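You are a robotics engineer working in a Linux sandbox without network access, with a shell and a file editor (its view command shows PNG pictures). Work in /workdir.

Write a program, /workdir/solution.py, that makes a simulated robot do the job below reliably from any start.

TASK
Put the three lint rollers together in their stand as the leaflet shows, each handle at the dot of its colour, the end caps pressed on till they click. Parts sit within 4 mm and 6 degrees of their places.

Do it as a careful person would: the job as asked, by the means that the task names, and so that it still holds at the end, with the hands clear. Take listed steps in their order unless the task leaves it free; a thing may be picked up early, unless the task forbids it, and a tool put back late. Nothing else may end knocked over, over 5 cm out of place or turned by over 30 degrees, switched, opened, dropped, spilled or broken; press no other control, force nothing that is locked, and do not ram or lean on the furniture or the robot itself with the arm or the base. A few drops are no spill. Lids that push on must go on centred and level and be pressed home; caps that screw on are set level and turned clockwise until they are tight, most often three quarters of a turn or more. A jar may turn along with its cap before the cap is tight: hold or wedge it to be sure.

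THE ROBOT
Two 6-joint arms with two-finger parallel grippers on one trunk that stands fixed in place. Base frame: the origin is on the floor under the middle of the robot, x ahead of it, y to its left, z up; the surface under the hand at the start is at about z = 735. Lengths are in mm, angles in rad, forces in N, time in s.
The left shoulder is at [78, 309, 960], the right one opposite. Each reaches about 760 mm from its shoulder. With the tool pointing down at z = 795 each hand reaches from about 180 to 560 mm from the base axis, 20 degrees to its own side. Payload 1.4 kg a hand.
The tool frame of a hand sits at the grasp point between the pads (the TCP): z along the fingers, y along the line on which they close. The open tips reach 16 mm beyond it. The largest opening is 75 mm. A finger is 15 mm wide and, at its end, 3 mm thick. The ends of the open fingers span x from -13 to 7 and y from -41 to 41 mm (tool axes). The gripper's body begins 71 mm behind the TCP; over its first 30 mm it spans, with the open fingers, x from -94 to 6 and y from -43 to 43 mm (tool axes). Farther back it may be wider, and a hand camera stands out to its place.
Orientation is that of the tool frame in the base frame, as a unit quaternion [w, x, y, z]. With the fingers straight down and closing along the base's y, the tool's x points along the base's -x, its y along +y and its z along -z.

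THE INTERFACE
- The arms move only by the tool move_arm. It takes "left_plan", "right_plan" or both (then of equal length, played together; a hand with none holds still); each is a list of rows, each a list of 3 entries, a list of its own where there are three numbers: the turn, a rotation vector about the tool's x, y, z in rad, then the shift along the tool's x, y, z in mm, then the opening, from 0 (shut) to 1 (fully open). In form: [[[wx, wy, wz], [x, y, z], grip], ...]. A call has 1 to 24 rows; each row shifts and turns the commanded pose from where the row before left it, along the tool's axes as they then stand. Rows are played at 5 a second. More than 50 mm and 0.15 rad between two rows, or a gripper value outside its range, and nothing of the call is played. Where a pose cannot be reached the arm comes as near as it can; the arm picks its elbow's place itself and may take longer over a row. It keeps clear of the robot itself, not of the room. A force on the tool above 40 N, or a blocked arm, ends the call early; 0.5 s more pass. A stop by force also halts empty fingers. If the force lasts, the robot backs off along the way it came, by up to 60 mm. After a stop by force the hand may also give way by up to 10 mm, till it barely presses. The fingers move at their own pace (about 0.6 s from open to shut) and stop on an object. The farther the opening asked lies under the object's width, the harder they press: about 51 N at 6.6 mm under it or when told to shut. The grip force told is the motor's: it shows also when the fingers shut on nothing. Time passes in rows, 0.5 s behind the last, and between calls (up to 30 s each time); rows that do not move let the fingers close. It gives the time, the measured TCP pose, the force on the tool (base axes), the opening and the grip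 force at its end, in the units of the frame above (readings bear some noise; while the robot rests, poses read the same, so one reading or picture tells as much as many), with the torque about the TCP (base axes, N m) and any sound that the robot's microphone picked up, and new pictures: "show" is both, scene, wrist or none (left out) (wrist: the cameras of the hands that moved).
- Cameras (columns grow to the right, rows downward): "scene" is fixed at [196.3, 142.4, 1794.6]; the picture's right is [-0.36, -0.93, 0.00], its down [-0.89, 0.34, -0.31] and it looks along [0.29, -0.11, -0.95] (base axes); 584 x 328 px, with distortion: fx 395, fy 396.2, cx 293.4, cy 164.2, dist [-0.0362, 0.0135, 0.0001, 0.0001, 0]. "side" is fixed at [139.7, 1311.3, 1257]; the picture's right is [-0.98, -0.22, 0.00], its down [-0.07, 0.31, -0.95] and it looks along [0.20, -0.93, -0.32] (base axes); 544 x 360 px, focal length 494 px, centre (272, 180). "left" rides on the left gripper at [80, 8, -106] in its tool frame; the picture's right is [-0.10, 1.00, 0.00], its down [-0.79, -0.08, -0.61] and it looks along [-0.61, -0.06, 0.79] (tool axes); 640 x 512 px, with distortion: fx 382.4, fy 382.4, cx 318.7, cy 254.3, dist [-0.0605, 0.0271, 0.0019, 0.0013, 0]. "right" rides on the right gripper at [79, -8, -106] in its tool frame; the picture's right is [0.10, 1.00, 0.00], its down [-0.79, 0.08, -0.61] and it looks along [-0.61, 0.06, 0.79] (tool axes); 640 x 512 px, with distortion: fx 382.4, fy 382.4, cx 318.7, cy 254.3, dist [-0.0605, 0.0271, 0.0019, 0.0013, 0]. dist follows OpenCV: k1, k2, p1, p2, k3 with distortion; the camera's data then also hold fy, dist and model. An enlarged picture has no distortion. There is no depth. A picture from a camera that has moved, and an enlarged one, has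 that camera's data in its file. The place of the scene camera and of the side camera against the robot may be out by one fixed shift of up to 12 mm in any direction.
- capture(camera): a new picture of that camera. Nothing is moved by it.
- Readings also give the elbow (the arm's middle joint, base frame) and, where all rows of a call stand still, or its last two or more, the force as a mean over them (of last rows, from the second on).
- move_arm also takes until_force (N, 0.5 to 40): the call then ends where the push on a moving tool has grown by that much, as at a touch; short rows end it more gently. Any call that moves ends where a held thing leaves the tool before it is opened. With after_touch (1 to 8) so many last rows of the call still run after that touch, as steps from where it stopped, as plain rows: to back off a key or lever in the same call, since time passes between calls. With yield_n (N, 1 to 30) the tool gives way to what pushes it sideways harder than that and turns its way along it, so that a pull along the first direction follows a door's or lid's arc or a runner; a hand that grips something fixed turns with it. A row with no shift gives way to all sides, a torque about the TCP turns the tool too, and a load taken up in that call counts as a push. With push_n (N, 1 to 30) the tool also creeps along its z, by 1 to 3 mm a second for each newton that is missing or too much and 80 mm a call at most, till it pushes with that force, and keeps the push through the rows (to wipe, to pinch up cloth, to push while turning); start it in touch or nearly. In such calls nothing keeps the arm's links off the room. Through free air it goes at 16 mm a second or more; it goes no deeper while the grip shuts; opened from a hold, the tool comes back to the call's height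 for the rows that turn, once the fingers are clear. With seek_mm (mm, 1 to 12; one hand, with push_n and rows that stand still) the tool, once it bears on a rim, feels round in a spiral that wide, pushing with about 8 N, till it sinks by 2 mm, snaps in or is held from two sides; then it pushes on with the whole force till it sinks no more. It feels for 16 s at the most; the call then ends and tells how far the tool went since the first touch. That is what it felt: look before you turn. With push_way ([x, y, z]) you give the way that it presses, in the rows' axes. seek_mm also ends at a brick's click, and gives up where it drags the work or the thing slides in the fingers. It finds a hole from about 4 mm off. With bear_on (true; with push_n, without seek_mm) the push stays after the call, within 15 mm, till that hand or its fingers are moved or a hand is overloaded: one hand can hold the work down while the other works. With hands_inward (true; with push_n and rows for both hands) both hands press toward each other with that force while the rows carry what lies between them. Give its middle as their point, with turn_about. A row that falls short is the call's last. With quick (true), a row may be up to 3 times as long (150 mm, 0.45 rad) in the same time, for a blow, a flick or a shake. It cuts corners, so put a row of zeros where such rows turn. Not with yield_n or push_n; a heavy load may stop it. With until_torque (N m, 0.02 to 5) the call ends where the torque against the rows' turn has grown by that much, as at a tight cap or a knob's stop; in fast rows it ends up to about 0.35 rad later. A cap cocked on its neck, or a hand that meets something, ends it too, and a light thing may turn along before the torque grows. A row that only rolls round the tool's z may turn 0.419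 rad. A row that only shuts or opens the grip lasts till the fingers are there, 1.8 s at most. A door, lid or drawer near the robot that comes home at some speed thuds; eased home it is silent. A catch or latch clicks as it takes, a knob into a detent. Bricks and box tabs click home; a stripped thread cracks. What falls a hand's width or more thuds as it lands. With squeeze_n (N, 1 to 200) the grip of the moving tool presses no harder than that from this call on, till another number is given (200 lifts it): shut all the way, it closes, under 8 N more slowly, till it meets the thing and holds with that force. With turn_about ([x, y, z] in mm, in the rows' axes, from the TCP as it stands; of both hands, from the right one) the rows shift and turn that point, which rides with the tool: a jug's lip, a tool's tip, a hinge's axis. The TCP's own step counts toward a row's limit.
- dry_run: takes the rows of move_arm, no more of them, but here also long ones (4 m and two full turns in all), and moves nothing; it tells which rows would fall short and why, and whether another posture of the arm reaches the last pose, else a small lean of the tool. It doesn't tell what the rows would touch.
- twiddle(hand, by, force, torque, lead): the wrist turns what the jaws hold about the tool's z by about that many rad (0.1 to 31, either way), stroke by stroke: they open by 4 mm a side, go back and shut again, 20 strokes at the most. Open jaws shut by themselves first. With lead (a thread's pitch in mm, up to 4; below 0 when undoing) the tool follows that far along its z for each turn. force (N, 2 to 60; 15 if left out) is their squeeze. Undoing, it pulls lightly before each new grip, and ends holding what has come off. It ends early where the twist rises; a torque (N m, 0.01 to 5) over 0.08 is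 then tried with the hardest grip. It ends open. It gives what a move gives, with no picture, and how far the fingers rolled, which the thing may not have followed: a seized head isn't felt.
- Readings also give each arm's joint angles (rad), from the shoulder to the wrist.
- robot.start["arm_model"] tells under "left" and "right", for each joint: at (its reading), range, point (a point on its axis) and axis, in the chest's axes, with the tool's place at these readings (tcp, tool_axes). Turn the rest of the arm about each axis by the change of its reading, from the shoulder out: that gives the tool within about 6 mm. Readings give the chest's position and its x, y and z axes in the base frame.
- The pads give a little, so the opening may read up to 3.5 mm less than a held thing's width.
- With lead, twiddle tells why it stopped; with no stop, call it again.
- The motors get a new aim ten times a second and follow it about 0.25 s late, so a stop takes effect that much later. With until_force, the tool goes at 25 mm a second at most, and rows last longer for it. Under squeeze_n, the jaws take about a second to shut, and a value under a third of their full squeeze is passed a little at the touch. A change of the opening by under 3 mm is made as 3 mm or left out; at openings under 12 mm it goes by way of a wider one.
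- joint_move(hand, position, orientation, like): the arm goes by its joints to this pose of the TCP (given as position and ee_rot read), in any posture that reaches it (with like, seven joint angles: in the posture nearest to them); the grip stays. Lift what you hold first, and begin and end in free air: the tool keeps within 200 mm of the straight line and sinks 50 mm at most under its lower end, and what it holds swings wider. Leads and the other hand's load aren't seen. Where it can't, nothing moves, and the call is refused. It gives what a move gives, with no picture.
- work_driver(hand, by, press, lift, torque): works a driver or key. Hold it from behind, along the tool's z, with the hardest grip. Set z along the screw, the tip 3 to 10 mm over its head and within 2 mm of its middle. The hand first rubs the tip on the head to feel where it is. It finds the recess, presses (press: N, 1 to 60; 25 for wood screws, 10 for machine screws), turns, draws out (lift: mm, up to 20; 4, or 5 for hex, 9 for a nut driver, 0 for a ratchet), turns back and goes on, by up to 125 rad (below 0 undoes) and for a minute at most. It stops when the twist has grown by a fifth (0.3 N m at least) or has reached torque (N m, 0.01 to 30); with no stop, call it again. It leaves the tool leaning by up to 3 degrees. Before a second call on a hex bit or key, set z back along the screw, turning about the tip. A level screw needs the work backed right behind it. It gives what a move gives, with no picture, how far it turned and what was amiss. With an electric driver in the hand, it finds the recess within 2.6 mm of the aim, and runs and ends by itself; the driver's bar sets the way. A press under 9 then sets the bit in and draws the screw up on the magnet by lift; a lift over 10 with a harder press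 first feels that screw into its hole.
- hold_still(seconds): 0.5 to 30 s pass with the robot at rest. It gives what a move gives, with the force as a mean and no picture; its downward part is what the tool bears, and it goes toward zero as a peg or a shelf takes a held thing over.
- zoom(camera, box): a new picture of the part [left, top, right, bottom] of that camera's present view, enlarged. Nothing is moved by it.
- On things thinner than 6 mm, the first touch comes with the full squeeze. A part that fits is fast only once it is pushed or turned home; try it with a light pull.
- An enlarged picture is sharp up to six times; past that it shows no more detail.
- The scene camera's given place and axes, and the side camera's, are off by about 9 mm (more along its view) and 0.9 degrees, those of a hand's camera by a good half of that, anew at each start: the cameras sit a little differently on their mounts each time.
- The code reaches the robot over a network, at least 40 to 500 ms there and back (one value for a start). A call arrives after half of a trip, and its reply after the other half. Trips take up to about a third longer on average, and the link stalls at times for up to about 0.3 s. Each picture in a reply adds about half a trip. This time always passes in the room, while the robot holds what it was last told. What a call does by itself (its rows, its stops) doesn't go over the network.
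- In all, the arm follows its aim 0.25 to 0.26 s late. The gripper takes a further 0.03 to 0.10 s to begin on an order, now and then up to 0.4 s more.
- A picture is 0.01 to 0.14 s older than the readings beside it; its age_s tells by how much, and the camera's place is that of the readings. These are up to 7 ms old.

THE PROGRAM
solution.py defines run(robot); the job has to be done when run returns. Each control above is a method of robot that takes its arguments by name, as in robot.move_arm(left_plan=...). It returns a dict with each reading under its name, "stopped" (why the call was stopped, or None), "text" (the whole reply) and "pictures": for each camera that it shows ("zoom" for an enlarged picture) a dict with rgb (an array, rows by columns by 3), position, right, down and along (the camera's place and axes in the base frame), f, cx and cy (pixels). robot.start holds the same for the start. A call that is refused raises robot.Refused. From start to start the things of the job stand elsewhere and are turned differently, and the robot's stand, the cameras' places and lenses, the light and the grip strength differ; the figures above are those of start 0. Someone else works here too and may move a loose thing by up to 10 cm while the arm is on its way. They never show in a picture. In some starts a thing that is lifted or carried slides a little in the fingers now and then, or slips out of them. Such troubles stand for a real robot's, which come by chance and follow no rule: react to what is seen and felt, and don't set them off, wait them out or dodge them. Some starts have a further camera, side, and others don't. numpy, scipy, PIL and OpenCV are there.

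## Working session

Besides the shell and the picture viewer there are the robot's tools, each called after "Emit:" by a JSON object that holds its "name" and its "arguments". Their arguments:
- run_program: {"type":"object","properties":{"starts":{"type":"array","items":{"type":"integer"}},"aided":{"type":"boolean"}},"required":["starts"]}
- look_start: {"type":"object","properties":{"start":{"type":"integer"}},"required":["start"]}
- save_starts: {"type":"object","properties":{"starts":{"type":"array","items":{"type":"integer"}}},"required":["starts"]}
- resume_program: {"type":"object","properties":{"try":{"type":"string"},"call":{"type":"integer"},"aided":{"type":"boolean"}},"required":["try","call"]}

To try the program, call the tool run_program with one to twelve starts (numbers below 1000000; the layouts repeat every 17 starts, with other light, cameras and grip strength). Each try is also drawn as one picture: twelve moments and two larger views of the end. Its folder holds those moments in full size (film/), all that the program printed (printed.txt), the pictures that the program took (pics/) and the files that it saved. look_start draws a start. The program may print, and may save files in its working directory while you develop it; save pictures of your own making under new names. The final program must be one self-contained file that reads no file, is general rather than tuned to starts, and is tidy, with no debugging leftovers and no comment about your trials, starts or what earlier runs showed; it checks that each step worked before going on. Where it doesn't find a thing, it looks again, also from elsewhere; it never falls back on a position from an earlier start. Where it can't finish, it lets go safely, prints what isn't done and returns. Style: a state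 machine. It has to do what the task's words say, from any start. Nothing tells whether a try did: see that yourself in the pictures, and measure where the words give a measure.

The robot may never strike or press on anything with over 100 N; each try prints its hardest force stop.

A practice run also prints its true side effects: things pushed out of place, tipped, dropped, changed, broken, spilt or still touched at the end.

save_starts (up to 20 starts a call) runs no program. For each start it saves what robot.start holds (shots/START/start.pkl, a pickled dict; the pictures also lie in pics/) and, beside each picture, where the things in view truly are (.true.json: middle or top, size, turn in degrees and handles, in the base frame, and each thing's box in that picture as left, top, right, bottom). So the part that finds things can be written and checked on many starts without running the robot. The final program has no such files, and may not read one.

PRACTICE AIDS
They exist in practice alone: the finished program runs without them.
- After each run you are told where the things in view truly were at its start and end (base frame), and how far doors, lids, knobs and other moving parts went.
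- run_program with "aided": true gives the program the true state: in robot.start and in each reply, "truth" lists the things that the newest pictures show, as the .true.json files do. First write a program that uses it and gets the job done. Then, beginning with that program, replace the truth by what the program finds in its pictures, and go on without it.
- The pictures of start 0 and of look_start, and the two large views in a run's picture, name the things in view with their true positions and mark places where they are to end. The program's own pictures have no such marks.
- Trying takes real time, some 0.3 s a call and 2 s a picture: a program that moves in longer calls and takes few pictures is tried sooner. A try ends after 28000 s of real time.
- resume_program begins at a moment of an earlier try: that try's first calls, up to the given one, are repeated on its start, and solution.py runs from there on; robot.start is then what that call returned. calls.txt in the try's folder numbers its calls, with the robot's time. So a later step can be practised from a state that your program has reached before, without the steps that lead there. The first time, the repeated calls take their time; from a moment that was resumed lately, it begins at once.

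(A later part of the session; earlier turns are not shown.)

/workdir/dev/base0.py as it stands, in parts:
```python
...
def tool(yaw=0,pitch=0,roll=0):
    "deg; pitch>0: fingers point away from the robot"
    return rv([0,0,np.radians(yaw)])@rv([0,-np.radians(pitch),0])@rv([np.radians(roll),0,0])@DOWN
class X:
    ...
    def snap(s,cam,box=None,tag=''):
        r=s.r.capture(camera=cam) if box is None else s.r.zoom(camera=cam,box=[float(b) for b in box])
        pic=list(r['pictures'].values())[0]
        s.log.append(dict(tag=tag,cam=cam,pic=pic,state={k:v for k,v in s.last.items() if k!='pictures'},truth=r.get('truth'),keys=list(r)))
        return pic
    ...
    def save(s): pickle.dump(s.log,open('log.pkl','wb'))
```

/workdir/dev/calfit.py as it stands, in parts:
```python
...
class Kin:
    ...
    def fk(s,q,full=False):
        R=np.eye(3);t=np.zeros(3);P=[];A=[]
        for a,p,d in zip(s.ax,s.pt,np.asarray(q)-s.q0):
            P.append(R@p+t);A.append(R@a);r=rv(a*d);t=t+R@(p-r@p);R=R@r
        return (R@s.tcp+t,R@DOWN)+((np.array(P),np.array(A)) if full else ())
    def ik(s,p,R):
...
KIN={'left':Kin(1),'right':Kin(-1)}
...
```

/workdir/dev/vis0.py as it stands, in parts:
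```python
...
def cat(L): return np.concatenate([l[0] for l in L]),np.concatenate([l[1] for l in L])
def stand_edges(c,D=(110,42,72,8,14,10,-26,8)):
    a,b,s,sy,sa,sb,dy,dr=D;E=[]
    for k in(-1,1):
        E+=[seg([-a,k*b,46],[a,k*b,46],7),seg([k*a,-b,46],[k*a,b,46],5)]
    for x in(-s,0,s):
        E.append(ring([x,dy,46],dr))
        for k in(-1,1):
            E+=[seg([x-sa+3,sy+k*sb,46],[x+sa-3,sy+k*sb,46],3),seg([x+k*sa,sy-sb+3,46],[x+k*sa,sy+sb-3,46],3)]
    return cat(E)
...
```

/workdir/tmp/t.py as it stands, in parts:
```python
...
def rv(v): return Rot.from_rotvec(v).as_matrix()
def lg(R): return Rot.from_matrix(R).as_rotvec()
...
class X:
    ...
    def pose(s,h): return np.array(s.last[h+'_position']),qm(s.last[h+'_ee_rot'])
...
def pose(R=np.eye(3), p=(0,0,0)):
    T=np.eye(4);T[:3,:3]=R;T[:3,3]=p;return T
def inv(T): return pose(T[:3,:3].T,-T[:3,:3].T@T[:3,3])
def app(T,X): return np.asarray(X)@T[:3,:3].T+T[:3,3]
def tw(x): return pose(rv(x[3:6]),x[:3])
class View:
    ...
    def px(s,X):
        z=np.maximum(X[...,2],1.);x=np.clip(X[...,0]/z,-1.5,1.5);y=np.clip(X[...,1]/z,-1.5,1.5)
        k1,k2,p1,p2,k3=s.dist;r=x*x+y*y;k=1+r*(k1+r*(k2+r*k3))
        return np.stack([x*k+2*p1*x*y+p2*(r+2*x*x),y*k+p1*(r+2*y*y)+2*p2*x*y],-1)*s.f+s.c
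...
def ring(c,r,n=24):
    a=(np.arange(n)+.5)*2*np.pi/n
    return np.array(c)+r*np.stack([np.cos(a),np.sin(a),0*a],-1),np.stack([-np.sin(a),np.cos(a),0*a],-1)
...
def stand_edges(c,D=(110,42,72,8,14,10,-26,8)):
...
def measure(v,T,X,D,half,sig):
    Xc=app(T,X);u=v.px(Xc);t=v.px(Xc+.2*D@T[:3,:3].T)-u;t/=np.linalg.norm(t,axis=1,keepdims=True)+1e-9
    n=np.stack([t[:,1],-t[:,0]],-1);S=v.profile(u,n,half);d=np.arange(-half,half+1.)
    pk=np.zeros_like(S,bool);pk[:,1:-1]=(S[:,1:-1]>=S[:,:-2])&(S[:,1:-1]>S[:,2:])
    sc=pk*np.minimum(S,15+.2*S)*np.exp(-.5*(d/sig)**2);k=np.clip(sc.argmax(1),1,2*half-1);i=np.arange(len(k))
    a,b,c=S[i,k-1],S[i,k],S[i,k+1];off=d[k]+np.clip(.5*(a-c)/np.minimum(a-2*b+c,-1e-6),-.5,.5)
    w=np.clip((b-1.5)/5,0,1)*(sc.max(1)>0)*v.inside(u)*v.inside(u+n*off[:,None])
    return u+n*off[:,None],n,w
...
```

View /workdir/tmp/m.png

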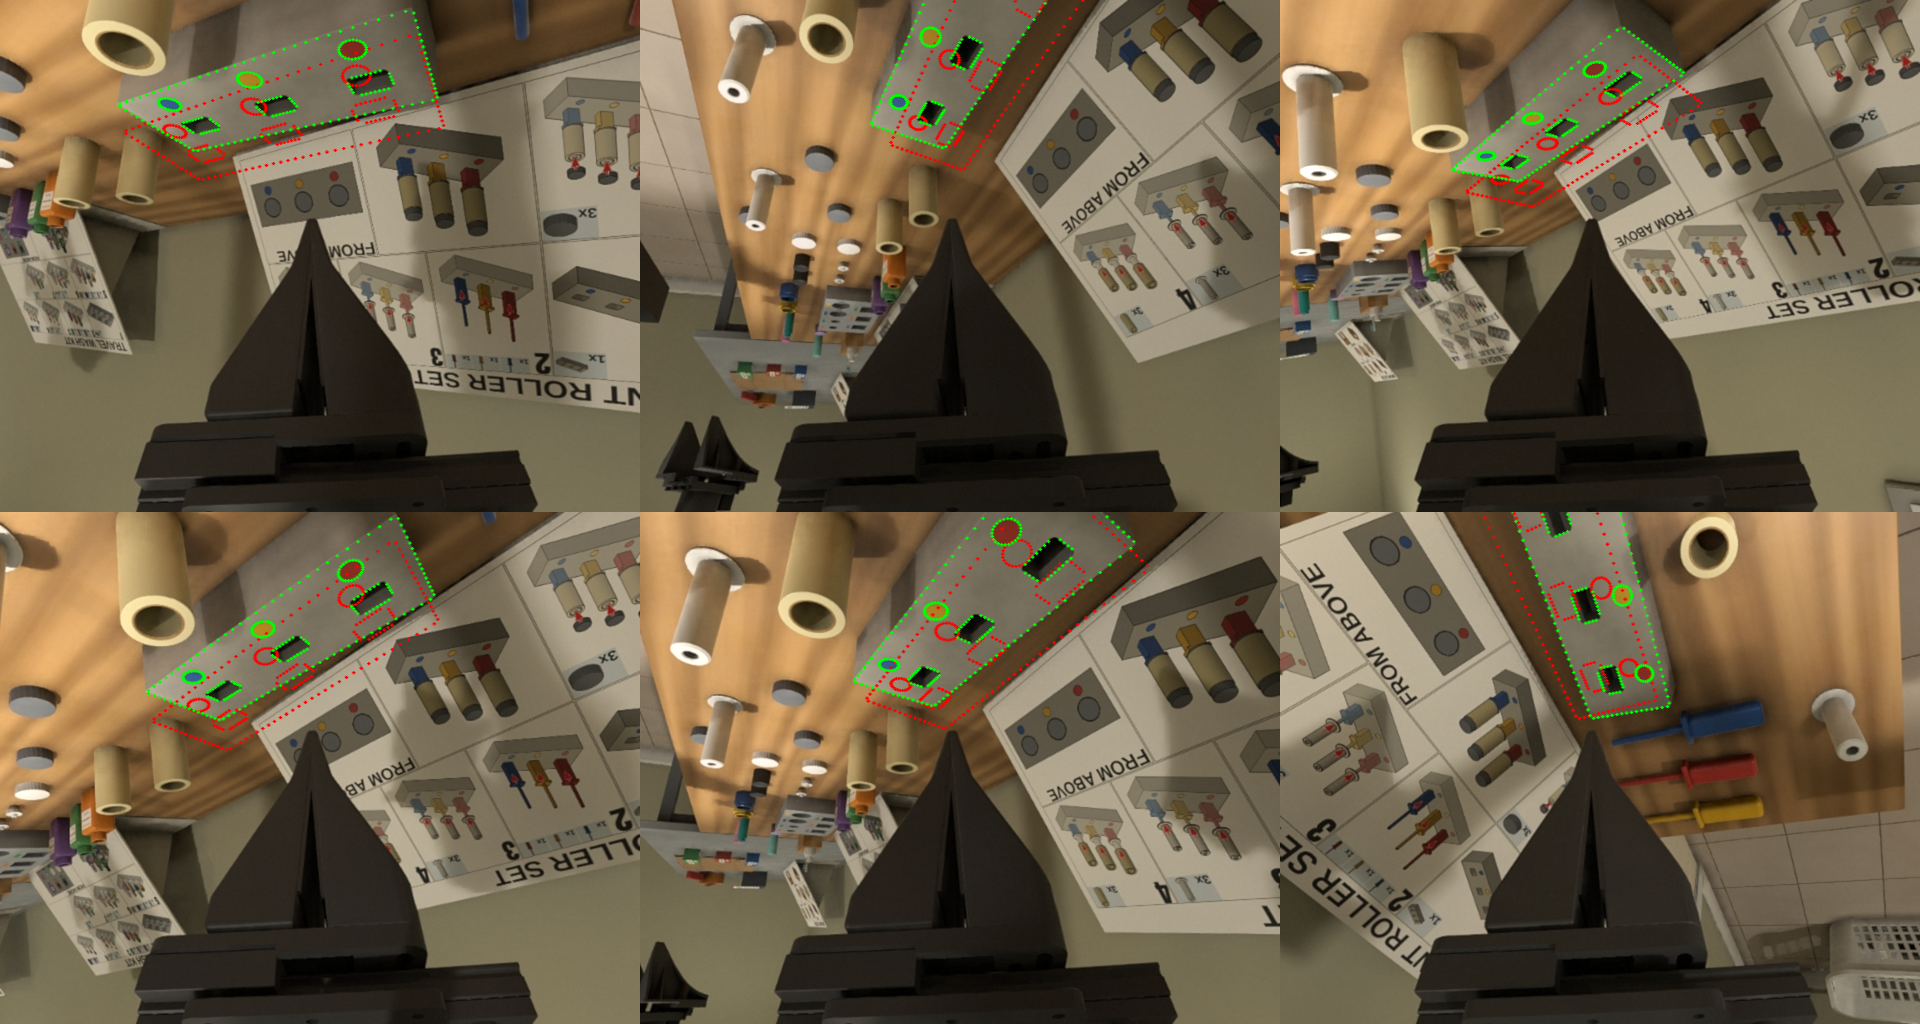

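```bash
cd /workdir; cat dev/base0.py dev/kin0.py dev/vis0.py - > tmp/t.py <<'EOF'
import sys
from scipy.optimize import least_squares
run=sys.argv[1]
L=pickle.load(open(f'runs/{run}/log.pkl','rb'));O=pickle.load(open(f'tmp/cal_{run}.pkl','rb'))
t=[t for t in L[0]['truth'] if t['name']=='roller stand'][0]
TS=pose(rv([0,0,np.radians(t['yaw'])]),[*t['centre'][:2],735])
L=[l for l in L if l['tag'] in('cal','step')]
sel=[i for i,o in enumerate(O) if o['tag']=='cal' and o['h']=='left'][:20]
V=[View(L[i]['pic']) for i in sel];T=[inv(O[i]['Tc'])@TS for i in sel]
D0=np.array([110,42,72,8,14,10,-26,8.]);X0,Dd=stand_edges(None,D0)
def segn(a,b,n): return a+(b-a)*((np.arange(n)+.5)/n)[:,None]
def pts(D):
    a,b,s,sy,sa,sb,dy,dr=D;E=[];A=np.array
    for k in(-1,1): E+=[segn(A([-a,k*b,46]),A([a,k*b,46]),31),segn(A([k*a,-b,46]),A([k*a,b,46]),16)]
    for x in(-s,0,s):
        E.append(ring([x,dy,46],dr)[0])
        for k in(-1,1): E+=[segn(A([x-sa+3,sy+k*sb,46]),A([x+sa-3,sy+k*sb,46]),7),segn(A([x+k*sa,sy-sb+3,46]),A([x+k*sa,sy+sb-3,46]),4)]
    return np.concatenate(E)
D=D0.copy();f0=V[0].f.copy();c0=V[0].c.copy();e=np.zeros(3)
for it in range(3):
    M=[measure(v,t,pts(D),Dd,4,2) for v,t in zip(V,T)]
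    for k,(v,t) in enumerate(zip(V,T)):
        u=v.px(app(t,X0));M[k][2][(u[:,1]>190)&(np.abs(u[:,0]-312)<15+(u[:,1]-190)*.62)]=0
    def f(x):
        X=pts(np.r_[110,x[:7]]);out=[]
        for k,(v,t,(m,n,w)) in enumerate(zip(V,T,M)):
            v.f=f0+x[7];v.c=c0+x[8:10]
            out.append(w*((v.px(app(t@tw(x[10+6*k:16+6*k]),X))-m)*n).sum(1))
        return np.concatenate(out+[x[7:10]*float(sys.argv[2])])
    r=least_squares(f,np.r_[D[1:],e,np.zeros(6*len(V))],loss='cauchy',f_scale=.5,x_scale='jac',max_nfev=12)
    D=np.r_[110,r.x[:7]];e=r.x[7:10];T=[t@tw(r.x[10+6*k:16+6*k]) for k,t in enumerate(T)];f(r.x)
    print(D,e,np.median(np.abs(r.fun[r.fun!=0])))
EOF
python3 tmp/t.py 004_start9 10;python3 tmp/t.py 004_start2 10; python3 tmp/t.py 004_start25 10; python3 tmp/t.py 004_start25 .01
cat dev/base0.py dev/kin0.py dev/vis0.py - > tmp/t2.py <<'EOF'
for run in('004_start2','004_start25'):
    O=pickle.load(open(f'tmp/cal_{run}.pkl','rb'))
    for o in [o for o in O if o['tag']=='cal' and o['fr']>.7][::4]:
        Tt=o['Tc']@inv(o['Tn'])@o['tcp'];d=inv(o['tcp'])@Tt
        print(o['h'][0],o['q'],'tool',d[:3,3],np.degrees(lg(d[:3,:3])),'world',Tt[:3,3]-o['tcp'][:3,3])
EOF
python3 tmp/t2.py
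```

```text
[110.    42.08  72.07   7.97  13.74   9.76 -25.     7.82] [-0.  0.  0.] 0.1652814265728547
[110.    42.1   72.07   7.99  13.72   9.74 -24.96   7.82] [-0.  0.  0.] 0.14724106443816687
[110.    42.11  72.06   7.99  13.71   9.74 -24.96   7.83] [-0.  0.  0.] 0.14701415876813637
[110.    42.2   72.04   8.19  13.76   9.67 -24.6    7.82] [ 0.06 -0.01  0.  ] 0.11572542025879365
[110.    42.22  72.05   8.22  13.75   9.67 -24.53   7.82] [-0. -0.  0.] 0.10071273374848966
[110.    42.24  72.05   8.23  13.75   9.67 -24.52   7.82] [-0. -0.  0.] 0.09965179416593035
[110.    42.24  72.05   8.1   13.72   9.64 -24.68   7.75] [-0. -0. -0.] 0.1017989258666317
[110.    42.25  72.05   8.11  13.71   9.64 -24.66   7.76] [-0. -0. -0.] 0.09270711245702176
[110.    42.25  72.05   8.11  13.71   9.64 -24.66   7.76] [-0. -0. -0.] 0.09294000188457571
[110.    42.25  72.05   8.1   13.72   9.64 -24.68   7.75] [-0.52 -0.33 -1.06] 0.10105596342318476
[110.    42.25  72.05   8.11  13.71   9.64 -24.66   7.76] [-0.71 -0.25 -1.54] 0.09206832251864253
[110.    42.25  72.05   8.11  13.71   9.64 -24.66   7.76] [-0.73 -0.25 -1.55] 0.09278926185094098
l [ 0.32  0.3   1.77  0.55  1.59 -0.34] tool [9.68 5.28 6.36] [-0.08  2.54 -4.68] world [-0.61  9.   -8.98]
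l [0.5  0.63 1.03 1.33 1.76 1.6 ] tool [-9.76  9.36  8.41] [-1.49 -1.28 -4.25] world [-2.4  13.67 -7.82]
l [0.44 0.6  1.39 0.81 1.96 1.35] tool [-7.37  9.88  8.53] [-1.93 -0.05 -3.43] world [-0.43 13.38 -6.75]
l [ 0.43  0.39  1.34  0.99  1.73 -0.12] tool [8.37 7.98 7.29] [-0.6   2.65 -4.27] world [ 0.18 10.9  -8.25]
l [0.39 0.7  0.99 1.23 1.7  0.81] tool [-2.74 11.65  6.21] [-2.02  0.89 -4.34] world [-0.83 11.95 -6.18]
l [0.37 0.63 0.89 1.39 1.72 1.28] tool [-6.97 10.88  6.31] [-1.8  -0.02 -4.24] world [-2.92 12.48 -6.52]
l [0.46 0.78 0.66 1.38 1.78 1.09] tool [-2.14 11.51  7.48] [-2.19  0.07 -3.81] world [-2.36 10.78 -8.44]
l [0.74 0.17 2.13 0.32 2.15 0.5 ] tool [ 3.93 15.03 11.52] [-1.76  1.54 -2.9 ] world [ 5.15 16.68 -8.32]
r [0.96 0.39 1.63 0.49 2.11 0.33] tool [17.29 -5.01  4.06] [ 0.18  1.6  -1.78] world [ -5.87 -10.76 -13.8 ]
r [0.73 0.88 0.94 0.8  1.72 0.08] tool [16.92 -7.28  2.13] [-0.41  1.23 -0.88] world [ -6.82 -14.2   -9.76]
r [0.8  0.95 0.93 0.66 1.96 0.36] tool [17.96 -6.07  3.93] [ 0.03  1.47 -1.64] world [ -8.81 -10.31 -13.82]
r [0.84 0.27 2.05 0.09 1.89 0.37] tool [17.28 -6.59  3.42] [ 0.29  1.38 -1.46] world [ -7.01  -9.31 -14.76]
r [0.92 0.42 1.83 0.15 1.99 0.19] tool [18.02 -5.22  4.2 ] [-0.03  1.6  -1.69] world [ -4.47 -11.26 -14.93]
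l [ 0.11  0.05  2.15  0.38  1.27 -0.25] tool [  2.09  -1.95 -12.92] [-1.2  -5.88 -0.13] world [-8.56  3.5   9.45]
l [ 0.16  0.29  1.74  0.84  1.2  -0.77] tool [ 1.79 -4.37 -7.48] [-3.78 -4.97  0.29] world [-6.04  1.93  6.17]
l [0.56 0.3  1.51 1.2  1.77 1.67] tool [13.14  1.94 -7.53] [ 4.1   1.11 -2.98] world [ -8.84 -11.57   4.6 ]
l [ 0.01  0.11  2.07  0.5   1.09 -0.3 ] tool [  3.05  -3.22 -11.56] [-1.07 -5.56  0.9 ] world [-8.41  3.59  8.35]
l [ 0.53 -0.18  2.1   0.69  1.68  0.76] tool [  8.81  -6.24 -11.44] [ 3.42 -3.6  -2.12] world [-11.96  -6.65   7.74]
l [ 0.5   0.11  1.7   0.96  1.76 -0.04] tool [ 5.03 -8.45 -8.15] [ 0.04 -5.53 -2.83] world [-11.07  -4.94   4.02]
l [1.03 0.23 1.84 0.91 2.23 1.4 ] tool [17.03 -4.47 -9.82] [ 2.63 -0.24 -4.47] world [-16.05 -11.89  -2.73]
l [0.44 0.39 1.49 1.08 1.73 0.87] tool [11.37 -2.3  -5.97] [ 4.07 -3.12 -2.52] world [-10.37  -7.24   3.22]
l [ 0.42 -0.19  2.52 -0.01  1.65  0.39] tool [  2.57  -7.46 -16.55] [ 2.14 -5.02 -1.45] world [-14.18  -3.6   11.05]
l [ 0.37  0.47  1.32  1.15  1.5  -0.49] tool [ 1.93 -5.95 -4.02] [-2.32 -5.51 -1.34] world [-6.39 -1.83  3.35]
r [0.76 0.2  2.13 0.06 1.49 0.16] tool [-6.95  7.84  8.46] [ 1.62 -0.82 -2.7 ] world [ 3.14 13.09 -0.21]
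r [1.21 0.67 1.25 0.83 2.33 0.96] tool [-4.11  8.87  5.23] [ 0.52 -1.99 -2.25] world [ 5.99  9.29 -0.85]
r [0.71 0.89 0.84 1.03 1.5  0.33] tool [-4.32 11.14  8.28] [ 1.83 -1.5  -2.77] world [ 1.29 13.86 -4.19]
```

```bash
cd /workdir; sed -i 's/D=(110,42,72,8,14,10,-26,8)/D=(110,42.1,72,8.05,13.72,9.67,-24.7,7.8)/' dev/vis0.py dev/calfit.py; python3 dev/calfit.py 004_start9 004_start2 004_start25 | grep -o '\] 0.*'
cat dev/base0.py dev/kin0.py dev/vis0.py - > dev/kfit.py <<'EOF'
from scipy.optimize import least_squares
def grav(K,q):
    p,R,P,A=K.fk(q,True);g=np.array([0,0,-9.81e-3])
    C=[(P[1]+P[2])/2,(P[2]+P[3])/2,(P[3]+P[4])/2,p-44*R[:,0]-110*R[:,2]];m=[1.47,.98,.85,.7];own=[1,2,3,5]
    return np.array([sum(np.cross(c-P[j],mm*g)@A[j] for c,mm,o in zip(C,m,own) if o>=j) for j in range(6)])
def run(O,h,use):
    K=KIN[h];O=[o for o in O if o['h']==h and o['tag']=='cal' and o['fr']>.7]
    for o in O:
        o['qq']=K.ik(o['tcp'][:3,3],o['tcp'][:3,:3]);o['g']=grav(K,o['qq']);o['s']=np.sign(o['qb']-o['qa'])
    M=np.mean([inv(o['tcp'])@o['Tn'] for o in O],0);M[:3,:3]=Rot.from_matrix(M[:3,:3]).as_matrix()
    G={'off':[.05]*6,'mount':[4]*3+[.01]*3,'stand':[.4,.4,.01,1e-5,1e-5,.006],'grav':[1e-6,.005,.005,.02,.02,.02],'back':[.005]*6,'gain':[.02]*6,'base':[4]*3+[.01]*3,'gsign':[1e-6]*3+[.01]*3,'sin':[.02]*12,'len':[2]*4}
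    def un(x):
        P={};i=0
        for k,s in G.items():
            if k in use: P[k]=x[i:i+len(s)]*s;i+=len(s)
            else: P[k]=np.zeros(len(s))
        return P
    def res(x):
        P=un(x);out=[];S=pose(p=[480,150,781]);B=pose(p=K.base)
        for o in O:
            q=o['qq'];q=q+P['off']+P['grav']*o['g']+P['back']*o['s']+P['gain']*(q-K.q0)+P['gsign']*np.tanh(o['g']/.05)+P['sin'][:6]*np.sin(2*q)+P['sin'][6:]*np.cos(2*q)
            p,R,J,A=K.fk(q,True);p=p+P['len'][0]*(J[2]-J[1])/264+P['len'][1]*(J[3]-J[2])/252+P['len'][2]*(J[4]-J[3])/74
            T=B@tw(P['base'])@inv(B)@pose(R,p)@M@tw(P['mount'])
            d=inv(T@pose(p=[0,-70,250]))@S@tw(P['stand'])@inv(S)@o['Tc']@pose(p=[0,-70,250])
            out.append(np.r_[d[:3,3],np.degrees(lg(d[:3,:3]))])
        return np.array(out)
    n=sum(len(G[k]) for k in use)
    r=least_squares(lambda x:np.r_[(res(x)/[.4,.4,.4,.2,.2,.2]).ravel(),x],np.zeros(n),loss='soft_l1',max_nfev=8)
    print(h,len(O),use[3:],'rms',np.sqrt((res(r.x)**2).mean(0)))
    return un(r.x),res(r.x)
if __name__=='__main__':
  for name in('004_start2','004_start25','004_start9'):
    O=pickle.load(open(f'tmp/cal_{name}.pkl','rb'));b=['off','mount','stand']
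    for use in([],['grav'],['back'],['gain'],['base'],['grav','back'],['grav','back','gain','gsign','base']):
        P,_=run(O,'left',b+use)
        if len(use)>1: print('   ',{k:(np.round(np.degrees(P[k]),2) if k not in('mount','stand','base') else np.round(P[k]*[1,1,1,57,57,57],2)).tolist() for k in b+use})
EOF
python3 dev/kfit.py
```

```text
] 0.6568866217588216 [0.12 0.26 0.2  0.19 0.13 0.12]
] 0.10563008140341537 [0.04 0.1  0.06 0.07 0.04 0.05]
] 0.11222234724756319 [0.04 0.1  0.07 0.06 0.04 0.05]
left 33 [] rms [2.74 2.32 3.5  0.84 0.33 0.6 ]
left 33 ['grav'] rms [1.98 1.04 1.3  0.32 0.23 0.27]
left 33 ['back'] rms [1.89 1.85 2.6  0.72 0.34 0.56]
left 33 ['gain'] rms [1.51 1.11 1.29 0.39 0.43 0.35]
left 33 ['base'] rms [2.18 1.69 2.13 0.45 0.28 0.36]
left 33 ['grav', 'back'] rms [1.3  0.65 1.35 0.34 0.25 0.29]
    {'off': [-0.78, 2.79, -2.0, 3.11, 0.8, 3.98], 'mount': [4.73, -0.13, 5.11, 0.35, -0.25, -0.64], 'stand': [-0.32, 0.03, -0.0, 0.0, -0.0, 0.45], 'grav': [-0.0, -0.11, -0.04, 0.64, -1.59, 0.0], 'back': [-0.18, -0.0, 0.05, -0.08, -0.04, -0.06]}
left 33 ['grav', 'back', 'gain', 'gsign', 'base'] rms [0.77 0.96 0.84 0.2  0.25 0.42]
    {'off': [-0.1, 1.77, -0.96, 2.78, 0.99, 3.77], 'mount': [3.87, 0.0, 2.1, 0.16, -0.06, -0.44], 'stand': [-0.06, -0.01, -0.0, 0.0, -0.0, 0.16], 'grav': [-0.0, -0.02, -0.03, 0.16, -0.09, -0.0], 'back': [-0.13, -0.05, 0.05, -0.02, 0.01, -0.02], 'gain': [-0.83, -0.14, -0.02, 0.13, 0.26, -0.31], 'gsign': [0.0, 0.0, -0.0, 0.11, 0.1, 0.0], 'base': [5.98, 0.86, 0.99, -0.24, 0.07, 0.0]}
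left 38 [] rms [2.52 4.83 3.47 1.41 0.54 0.86]
left 38 ['grav'] rms [2.04 1.92 1.84 0.72 0.42 0.43]
left 38 ['back'] rms [2.58 4.32 3.56 1.47 0.59 0.88]
left 38 ['gain'] rms [1.34 0.92 1.74 0.67 0.66 0.46]
left 38 ['base'] rms [2.03 4.1  2.93 1.25 0.45 0.71]
left 38 ['grav', 'back'] rms [2.18 1.96 1.96 0.69 0.41 0.41]
    {'off': [0.3, -5.61, 3.3, -5.17, -1.09, 1.63], 'mount': [2.12, -3.04, -7.79, -0.24, 0.54, 0.2], 'stand': [0.11, -0.01, 0.0, -0.0, 0.0, -0.13], 'grav': [-0.0, 0.28, 0.16, -0.45, 0.51, 0.0], 'back': [-0.03, 0.02, -0.02, -0.02, 0.02, 0.0]}
left 38 ['grav', 'back', 'gain', 'gsign', 'base'] rms [1.62 1.95 2.68 1.67 0.74 0.66]
    {'off': [-0.12, -2.47, 0.88, -2.26, -1.17, 1.32], 'mount': [1.29, -1.47, -3.22, -0.02, 0.21, 0.02], 'stand': [0.03, -0.0, 0.0, -0.0, 0.0, -0.05], 'grav': [-0.0, 0.07, 0.04, -0.11, 0.14, 0.0], 'back': [0.02, 0.03, 0.03, -0.04, -0.01, -0.01], 'gain': [0.35, 0.42, -0.17, 0.07, -0.38, 0.28], 'gsign': [0.0, -0.0, 0.0, -0.09, 0.32, 0.0], 'base': [-3.32, 0.32, -0.36, 0.05, -0.09, 0.0]}
left 14 [] rms [2.64 2.43 1.05 0.34 0.26 0.32]
left 14 ['grav'] rms [4.   4.09 3.68 1.36 1.1  0.57]
left 14 ['back'] rms [2.53 1.61 1.68 0.44 0.43 0.31]
left 14 ['gain'] rms [3.07 2.22 2.31 1.   0.85 0.37]
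left 14 ['base'] rms [1.63 1.38 1.37 0.29 0.33 0.23]
left 14 ['grav', 'back'] rms [2.99 2.54 3.62 0.94 0.78 0.31]
    {'off': [-2.61, 0.88, 0.3, 0.74, -2.11, 3.25], 'mount': [-1.16, 0.31, 1.81, 0.07, -0.03, -0.12], 'stand': [-0.02, -0.0, 0.0, 0.0, -0.0, -0.0], 'grav': [0.0, -0.04, 0.03, 0.12, -0.13, -0.0], 'back': [-0.07, -0.04, 0.02, 0.0, 0.03, 0.02]}
left 14 ['grav', 'back', 'gain', 'gsign', 'base'] rms [1.68 1.07 0.93 0.44 0.77 0.28]
    {'off': [-1.87, 1.23, 0.04, 1.99, -2.41, 4.04], 'mount': [-1.59, 1.88, 4.85, 0.02, -0.14, -0.21], 'stand': [-0.04, -0.01, 0.0, 0.0, -0.0, 0.09], 'grav': [0.0, -0.08, 0.03, -0.02, -0.19, 0.0], 'back': [-0.03, -0.08, 0.02, 0.04, -0.0, 0.0], 'gain': [-0.75, -0.34, -0.04, 0.57, 0.53, 0.2], 'gsign': [0.0, 0.0, -0.0, 0.23, -0.05, 0.0], 'base': [3.88, 0.72, -0.44, -0.18, 0.06, 0.07]}
```

```bash
cd /workdir; python3 - <<'EOF'
s=open('dev/kfit.py').read()
a=s.index("    r=least_squares(lambda x:np.r_[(res");b=s.index("if __name__")
s=s[:a]+'''    x=np.zeros(n);W=np.array([.4,.4,.4,.2,.2,.2])
    for it in range(3):
        r0=(res(x)/W).ravel();J=np.array([((res(x+1e-3*e)/W).ravel()-r0)/1e-3 for e in np.eye(n)]).T;d=np.zeros(n);w=np.ones(len(r0))
        for k in range(8):
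            d=np.linalg.solve(J.T@(J*w[:,None])+np.eye(n),-J.T@(w*r0)-x);w=1/np.sqrt(1+((r0+J@d)/2)**2)
        x=x+d
    r=res(x);print(h,len(O),use[3:],'rms',np.sqrt((r**2).mean(0)),'mad',1.48*np.median(np.abs(r),0))
    return un(x),r
'''+s[b:]
s=s.replace("('004_start2','004_start25','004_start9')","('004_start2','004_start25')").replace("[],['grav'],['back'],['gain'],['base'],['grav','back'],['grav','back','gain','gsign','base']","[],['grav'],['back'],['gain'],['base'],['grav','back'],['grav','back','gain','gsign','base','sin','len']")
open('dev/kfit.py','w').write(s)
EOF
time python3 dev/kfit.py
python3 - <<'EOF'
import pickle,numpy as np
np.set_printoptions(precision=2,suppress=True,linewidth=200)
O=pickle.load(open('/workdir/tmp/cal_004_start9.pkl','rb'))
print(np.array([o['fr'] for o in O]))
EOF
```

```text
left 33 [] rms [1.32 1.19 1.31 0.22 0.22 0.24] mad [1.49 1.12 1.   0.25 0.25 0.21]
left 33 ['grav'] rms [1.19 0.99 1.14 0.25 0.22 0.21] mad [1.04 0.68 0.95 0.22 0.26 0.19]
left 33 ['back'] rms [0.98 0.92 1.18 0.18 0.2  0.2 ] mad [1.1  0.81 0.75 0.16 0.19 0.24]
left 33 ['gain'] rms [0.91 0.91 0.85 0.26 0.27 0.22] mad [0.8  0.6  0.75 0.23 0.29 0.16]
left 33 ['base'] rms [0.82 0.99 0.85 0.15 0.14 0.14] mad [0.64 0.64 0.5  0.16 0.15 0.17]
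left 33 ['grav', 'back'] rms [0.83 0.67 1.1  0.24 0.22 0.2 ] mad [0.8  0.58 0.67 0.2  0.25 0.27]
    {'off': [-0.92, 2.06, -1.33, 2.82, 0.7, 4.55], 'mount': [3.69, -0.42, 3.59, 0.34, 0.04, -0.4], 'stand': [-3.11, 0.88, -0.0, -0.0, -0.0, 1.22], 'grav': [0.0, -0.08, -0.01, 0.41, -2.44, 0.0], 'back': [-0.19, -0.04, 0.02, -0.05, -0.1, -0.08]}
left 33 ['grav', 'back', 'gain', 'gsign', 'base', 'sin', 'len'] rms [0.52 0.42 0.45 0.14 0.09 0.07] mad [0.29 0.24 0.31 0.17 0.09 0.08]
    {'off': [0.35, 0.93, -0.63, 2.22, 0.76, 4.48], 'mount': [4.02, -2.56, 3.85, -0.12, 0.03, -0.42], 'stand': [-0.12, -0.02, -0.0, 0.0, -0.0, 0.36], 'grav': [0.0, 0.01, 0.24, 0.6, -0.26, 0.0], 'back': [-0.15, -0.05, 0.02, -0.04, -0.03, -0.02], 'gain': [-1.03, 0.41, -0.14, 0.17, -0.61, 0.0], 'gsign': [0.0, 0.0, -0.0, 0.08, 0.13, 0.0], 'base': [12.04, 2.27, 2.88, -0.44, -0.87, -0.01], 'sin': [0.21, -0.01, -0.19, 0.14, -0.04, 0.01, -0.33, 0.24, 0.24, -0.08, 0.0, -0.02], 'len': [-85.42, 18.74, -82.05, 0.0]}
left 38 [] rms [1.47 2.6  0.84 0.11 0.26 0.38] mad [1.3  3.16 0.48 0.09 0.29 0.45]
left 38 ['grav'] rms [1.09 1.03 0.87 0.45 0.36 0.39] mad [1.27 0.87 0.87 0.53 0.46 0.44]
left 38 ['back'] rms [1.54 2.2  0.92 0.2  0.28 0.37] mad [1.3  1.99 0.69 0.25 0.27 0.36]
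left 38 ['gain'] rms [0.99 0.83 1.12 0.4  0.43 0.31] mad [1.05 0.67 1.03 0.5  0.5  0.33]
left 38 ['base'] rms [0.74 0.48 0.71 0.09 0.15 0.12] mad [0.71 0.44 0.55 0.11 0.14 0.12]
left 38 ['grav', 'back'] rms [0.93 1.06 0.83 0.44 0.34 0.37] mad [0.82 0.82 0.79 0.51 0.42 0.38]
    {'off': [-0.13, -4.19, 3.2, -4.98, -1.78, 0.98], 'mount': [0.22, -3.46, -6.82, -1.0, 0.7, 0.47], 'stand': [4.6, -1.54, 0.0, -0.0, 0.0, -0.58], 'grav': [0.0, 0.23, -0.02, 0.32, 3.55, 0.0], 'back': [-0.09, -0.04, -0.08, -0.04, -0.0, 0.01]}
left 38 ['grav', 'back', 'gain', 'gsign', 'base', 'sin', 'len'] rms [0.3  0.4  0.28 0.08 0.08 0.07] mad [0.34 0.25 0.3  0.09 0.07 0.07]
    {'off': [-0.14, 0.79, -0.54, -4.43, -1.91, 1.23], 'mount': [0.74, -2.75, -4.1, -0.52, 0.59, 0.35], 'stand': [0.17, -0.03, -0.0, -0.0, 0.0, -0.18], 'grav': [0.0, -0.07, 0.1, 0.34, 0.66, 0.0], 'back': [-0.12, -0.01, -0.02, -0.03, -0.06, -0.04], 'gain': [-0.72, 0.9, 0.35, 0.13, 0.02, 0.2], 'gsign': [0.0, 0.0, -0.0, -0.28, 0.12, 0.0], 'base': [-17.34, 2.97, 1.28, 0.37, -0.88, 0.01], 'sin': [0.21, 0.14, 0.12, 0.1, 0.03, -0.08, -0.28, 0.11, 0.07, 0.01, 0.08, 0.07], 'len': [-133.3, -76.13, -48.47, 0.0]}
[1.   0.45 0.53 0.51 0.99 0.46 0.99 0.57 0.99 1.   0.96 0.5  0.99 0.99 0.35 0.57 0.45 0.4  0.59 0.99 0.5  0.62 0.5  0.99 0.65 0.99 0.52 0.57 0.49 1.   0.45 0.63 0.48 0.61 0.57 0.98 0.42 0.44 0.99
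 0.61 0.5  0.49 0.49 0.5  0.5  0.51 0.54 0.52 0.5  0.52 0.5  0.5  0.53 0.51 0.5  0.52 0.53 0.51 0.5  0.5  0.53 0.51 0.51 0.51 0.49 0.5  0.53 0.5  0.5  0.49 0.48 0.5  0.5  0.52 0.52 0.49 0.52 0.49
 0.47 0.5  0.53 0.5  0.49 0.49 0.49 0.52 0.52 0.54 0.47 0.98 0.96 0.94 0.96 0.94 0.93 0.99 0.98 0.97 0.96 0.96 0.98 0.99 0.95 0.94 0.92 0.96 0.98 0.97 0.96]
real	0m9.272s
user	0m9.727s
sys	0m0.091s
```

```bash
cd /workdir; cat >> dev/kin0.py <<'EOF'
def jgo(x,h,p,R,**k):
    K=KIN[h];qa=K.ik(*x.cmd[h]);qb=K.ik(np.array(p,float),R)
    n=int(np.abs(qb-qa).max()/.06)+1
    rows=[]
    for i in range(1,n+1):
        pp,RR=K.fk(qa+(qb-qa)*i/n);rows+=x.rows(h,pp,RR,45,.14);x.cmd[h]=(pp,RR)
    rows+=[[[0,0,0],[0,0,0],x.g[h]]]*3
    while rows:
        x.last=x.r.move_arm(**{h+'_plan':rows[:24]});rows=rows[24:]
        if x.last['stopped']: print('STOP',x.last['stopped'])
    return qa,qb
def wzoom(x,h,P,z,tag=''):
    c=x.snap(h,tag=tag+'_full');d=np.array(P)-c['position'];H,W=c['rgb'].shape[:2]
    u=c['cx']+c['f']*(d@c['right'])/(d@c['along']);v=c['cy']+c['f']*(d@c['down'])/(d@c['along'])
    u=np.clip(u,W/z/2,W-W/z/2);v=np.clip(v,H/z/2,H-H/z/2)
    return x.snap(h,[u-W/z/2,v-H/z/2,u+W/z/2,v+H/z/2],tag)
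EOF
cat dev/base0.py dev/kin0.py - > solution.py <<'EOF'
def run(robot):
    x=X(robot)
    P=np.array([330,120,900.])
    jgo(x,'left',[330,200,950],tool(0,20))
    jgo(x,'right',[330,-130,990],tool(90,55))
    for yaw,g in((0,1),(0,0),(-90,0),(-90,1),(60,1)):
        x.g['left']=g;jgo(x,'left',P,tool(yaw,0))
        wzoom(x,'right',P+[0,0,20],2.5,'side')
    jgo(x,'right',[300,-200,990],tool(0,20))
    jgo(x,'left',[330,300,950],tool(0,0))
    for g in(1,.75,.5,.25,0):
        x.g['left']=g;x.g['right']=g;jgo(x,'left',[330,300,950],tool(0,0));jgo(x,'right',[300,-200,950],tool(0,0))
        for h in('left','right'): x.snap(h,[160,130,480,386],'own')
    x.snap('left',[270,170,377,255],'tip')
    x.save()
EOF
```

```text
(no output)
```

Emit:
{"name": "run_program", "arguments": {"starts": [2]}}

```text
start 2: the program ran to its end; ended at 65 s after 45 calls; force stops 0; side effects: none; picture: runs/005_start2/film.png
truly, at the start (base frame, mm): roller stand middle [557.0, 119.0, 758.0], turned -89.0 degrees; red roller handle middle [497.0, 352.0, 744.0], turned -92.0 degrees; roller spool middle [595.0, -44.0, 774.0], turned 9.0 degrees; sticky refill middle [537.0, -119.0, 772.0], turned 89.0 degrees; yellow roller handle middle [507.0, 415.0, 744.0], turned -95.0 degrees; roller spool middle [427.0, 141.0, 774.0], turned 32.0 degrees; sticky refill middle [368.0, -54.0, 772.0], turned -88.0 degrees; blue roller handle middle [528.0, 278.0, 744.0], turned -94.0 degrees; roller spool middle [387.0, 59.0, 774.0], turned -170.0 degrees; sticky refill middle [479.0, -183.0, 772.0], turned -22.0 degrees; roller end cap middle [477.0, -17.0, 741.0], turned -172.0 degrees; roller end cap middle [456.0, -93.0, 741.0], turned -105.0 degrees; roller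 end cap middle [379.0, -228.0, 741.0], turned -66.0 degrees; pot lid middle [425.0, -300.0, 740.0], turned -90.0 degrees; bottle cap middle [425.0, -370.0, 747.0], turned -90.0 degrees; pot lid middle [500.0, -300.0, 740.0], turned -90.0 degrees
truly, at the end (base frame, mm): roller stand middle [557.0, 119.0, 758.0], turned -89.0 degrees; red roller handle middle [497.0, 352.0, 744.0], turned -92.0 degrees; roller spool middle [595.0, -44.0, 774.0], turned 9.0 degrees; sticky refill middle [537.0, -119.0, 772.0], turned 89.0 degrees; yellow roller handle middle [507.0, 415.0, 744.0], turned -95.0 degrees; roller spool middle [427.0, 141.0, 774.0], turned 32.0 degrees; sticky refill middle [368.0, -54.0, 772.0], turned -88.0 degrees; blue roller handle middle [528.0, 278.0, 744.0], turned -94.0 degrees; roller spool middle [387.0, 59.0, 774.0], turned -170.0 degrees; sticky refill middle [479.0, -183.0, 772.0], turned -22.0 degrees; roller end cap middle [477.0, -17.0, 741.0], turned -172.0 degrees; roller end cap middle [456.0, -93.0, 741.0], turned -105.0 degrees; roller end cap middle [379.0, -228.0, 741.0], turned -66.0 degrees; pot lid middle [425.0, -300.0, 740.0], turned -90.0 degrees; bottle cap middle [425.0, -370.0, 747.0], turned -90.0 degrees; pot lid middle [500.0, -300.0, 740.0], turned -90.0 degrees
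```

```bash
cd /workdir; R=$(ls -d runs/* | tail -1); echo $R; cat > dev/show.py <<'EOF'
import sys,pickle,numpy as np,cv2
def sheet(ims,out,cols=3,scale=1.):
    ims=[cv2.resize(np.ascontiguousarray(i),None,fx=scale,fy=scale,interpolation=cv2.INTER_AREA) for i in ims]
    h=max(i.shape[0] for i in ims);w=max(i.shape[1] for i in ims);rows=(len(ims)+cols-1)//cols
    M=np.zeros((h*rows,w*cols,3),np.uint8)
    for k,i in enumerate(ims): M[k//cols*h:k//cols*h+i.shape[0],k%cols*w:k%cols*w+i.shape[1]]=i
    cv2.imwrite(out,M[...,::-1])
EOF
python3 - <<EOF
import sys;sys.path.insert(0,'dev')
from show import *
L=pickle.load(open('$R/log.pkl','rb'))
g=lambda im:(255*(im/255.)**.6).astype(np.uint8)
sheet([g(l['pic']['rgb']) for l in L if l['tag'] in('side','tip')],'tmp/m.png')
EOF
```

```text
runs/005_start2
```

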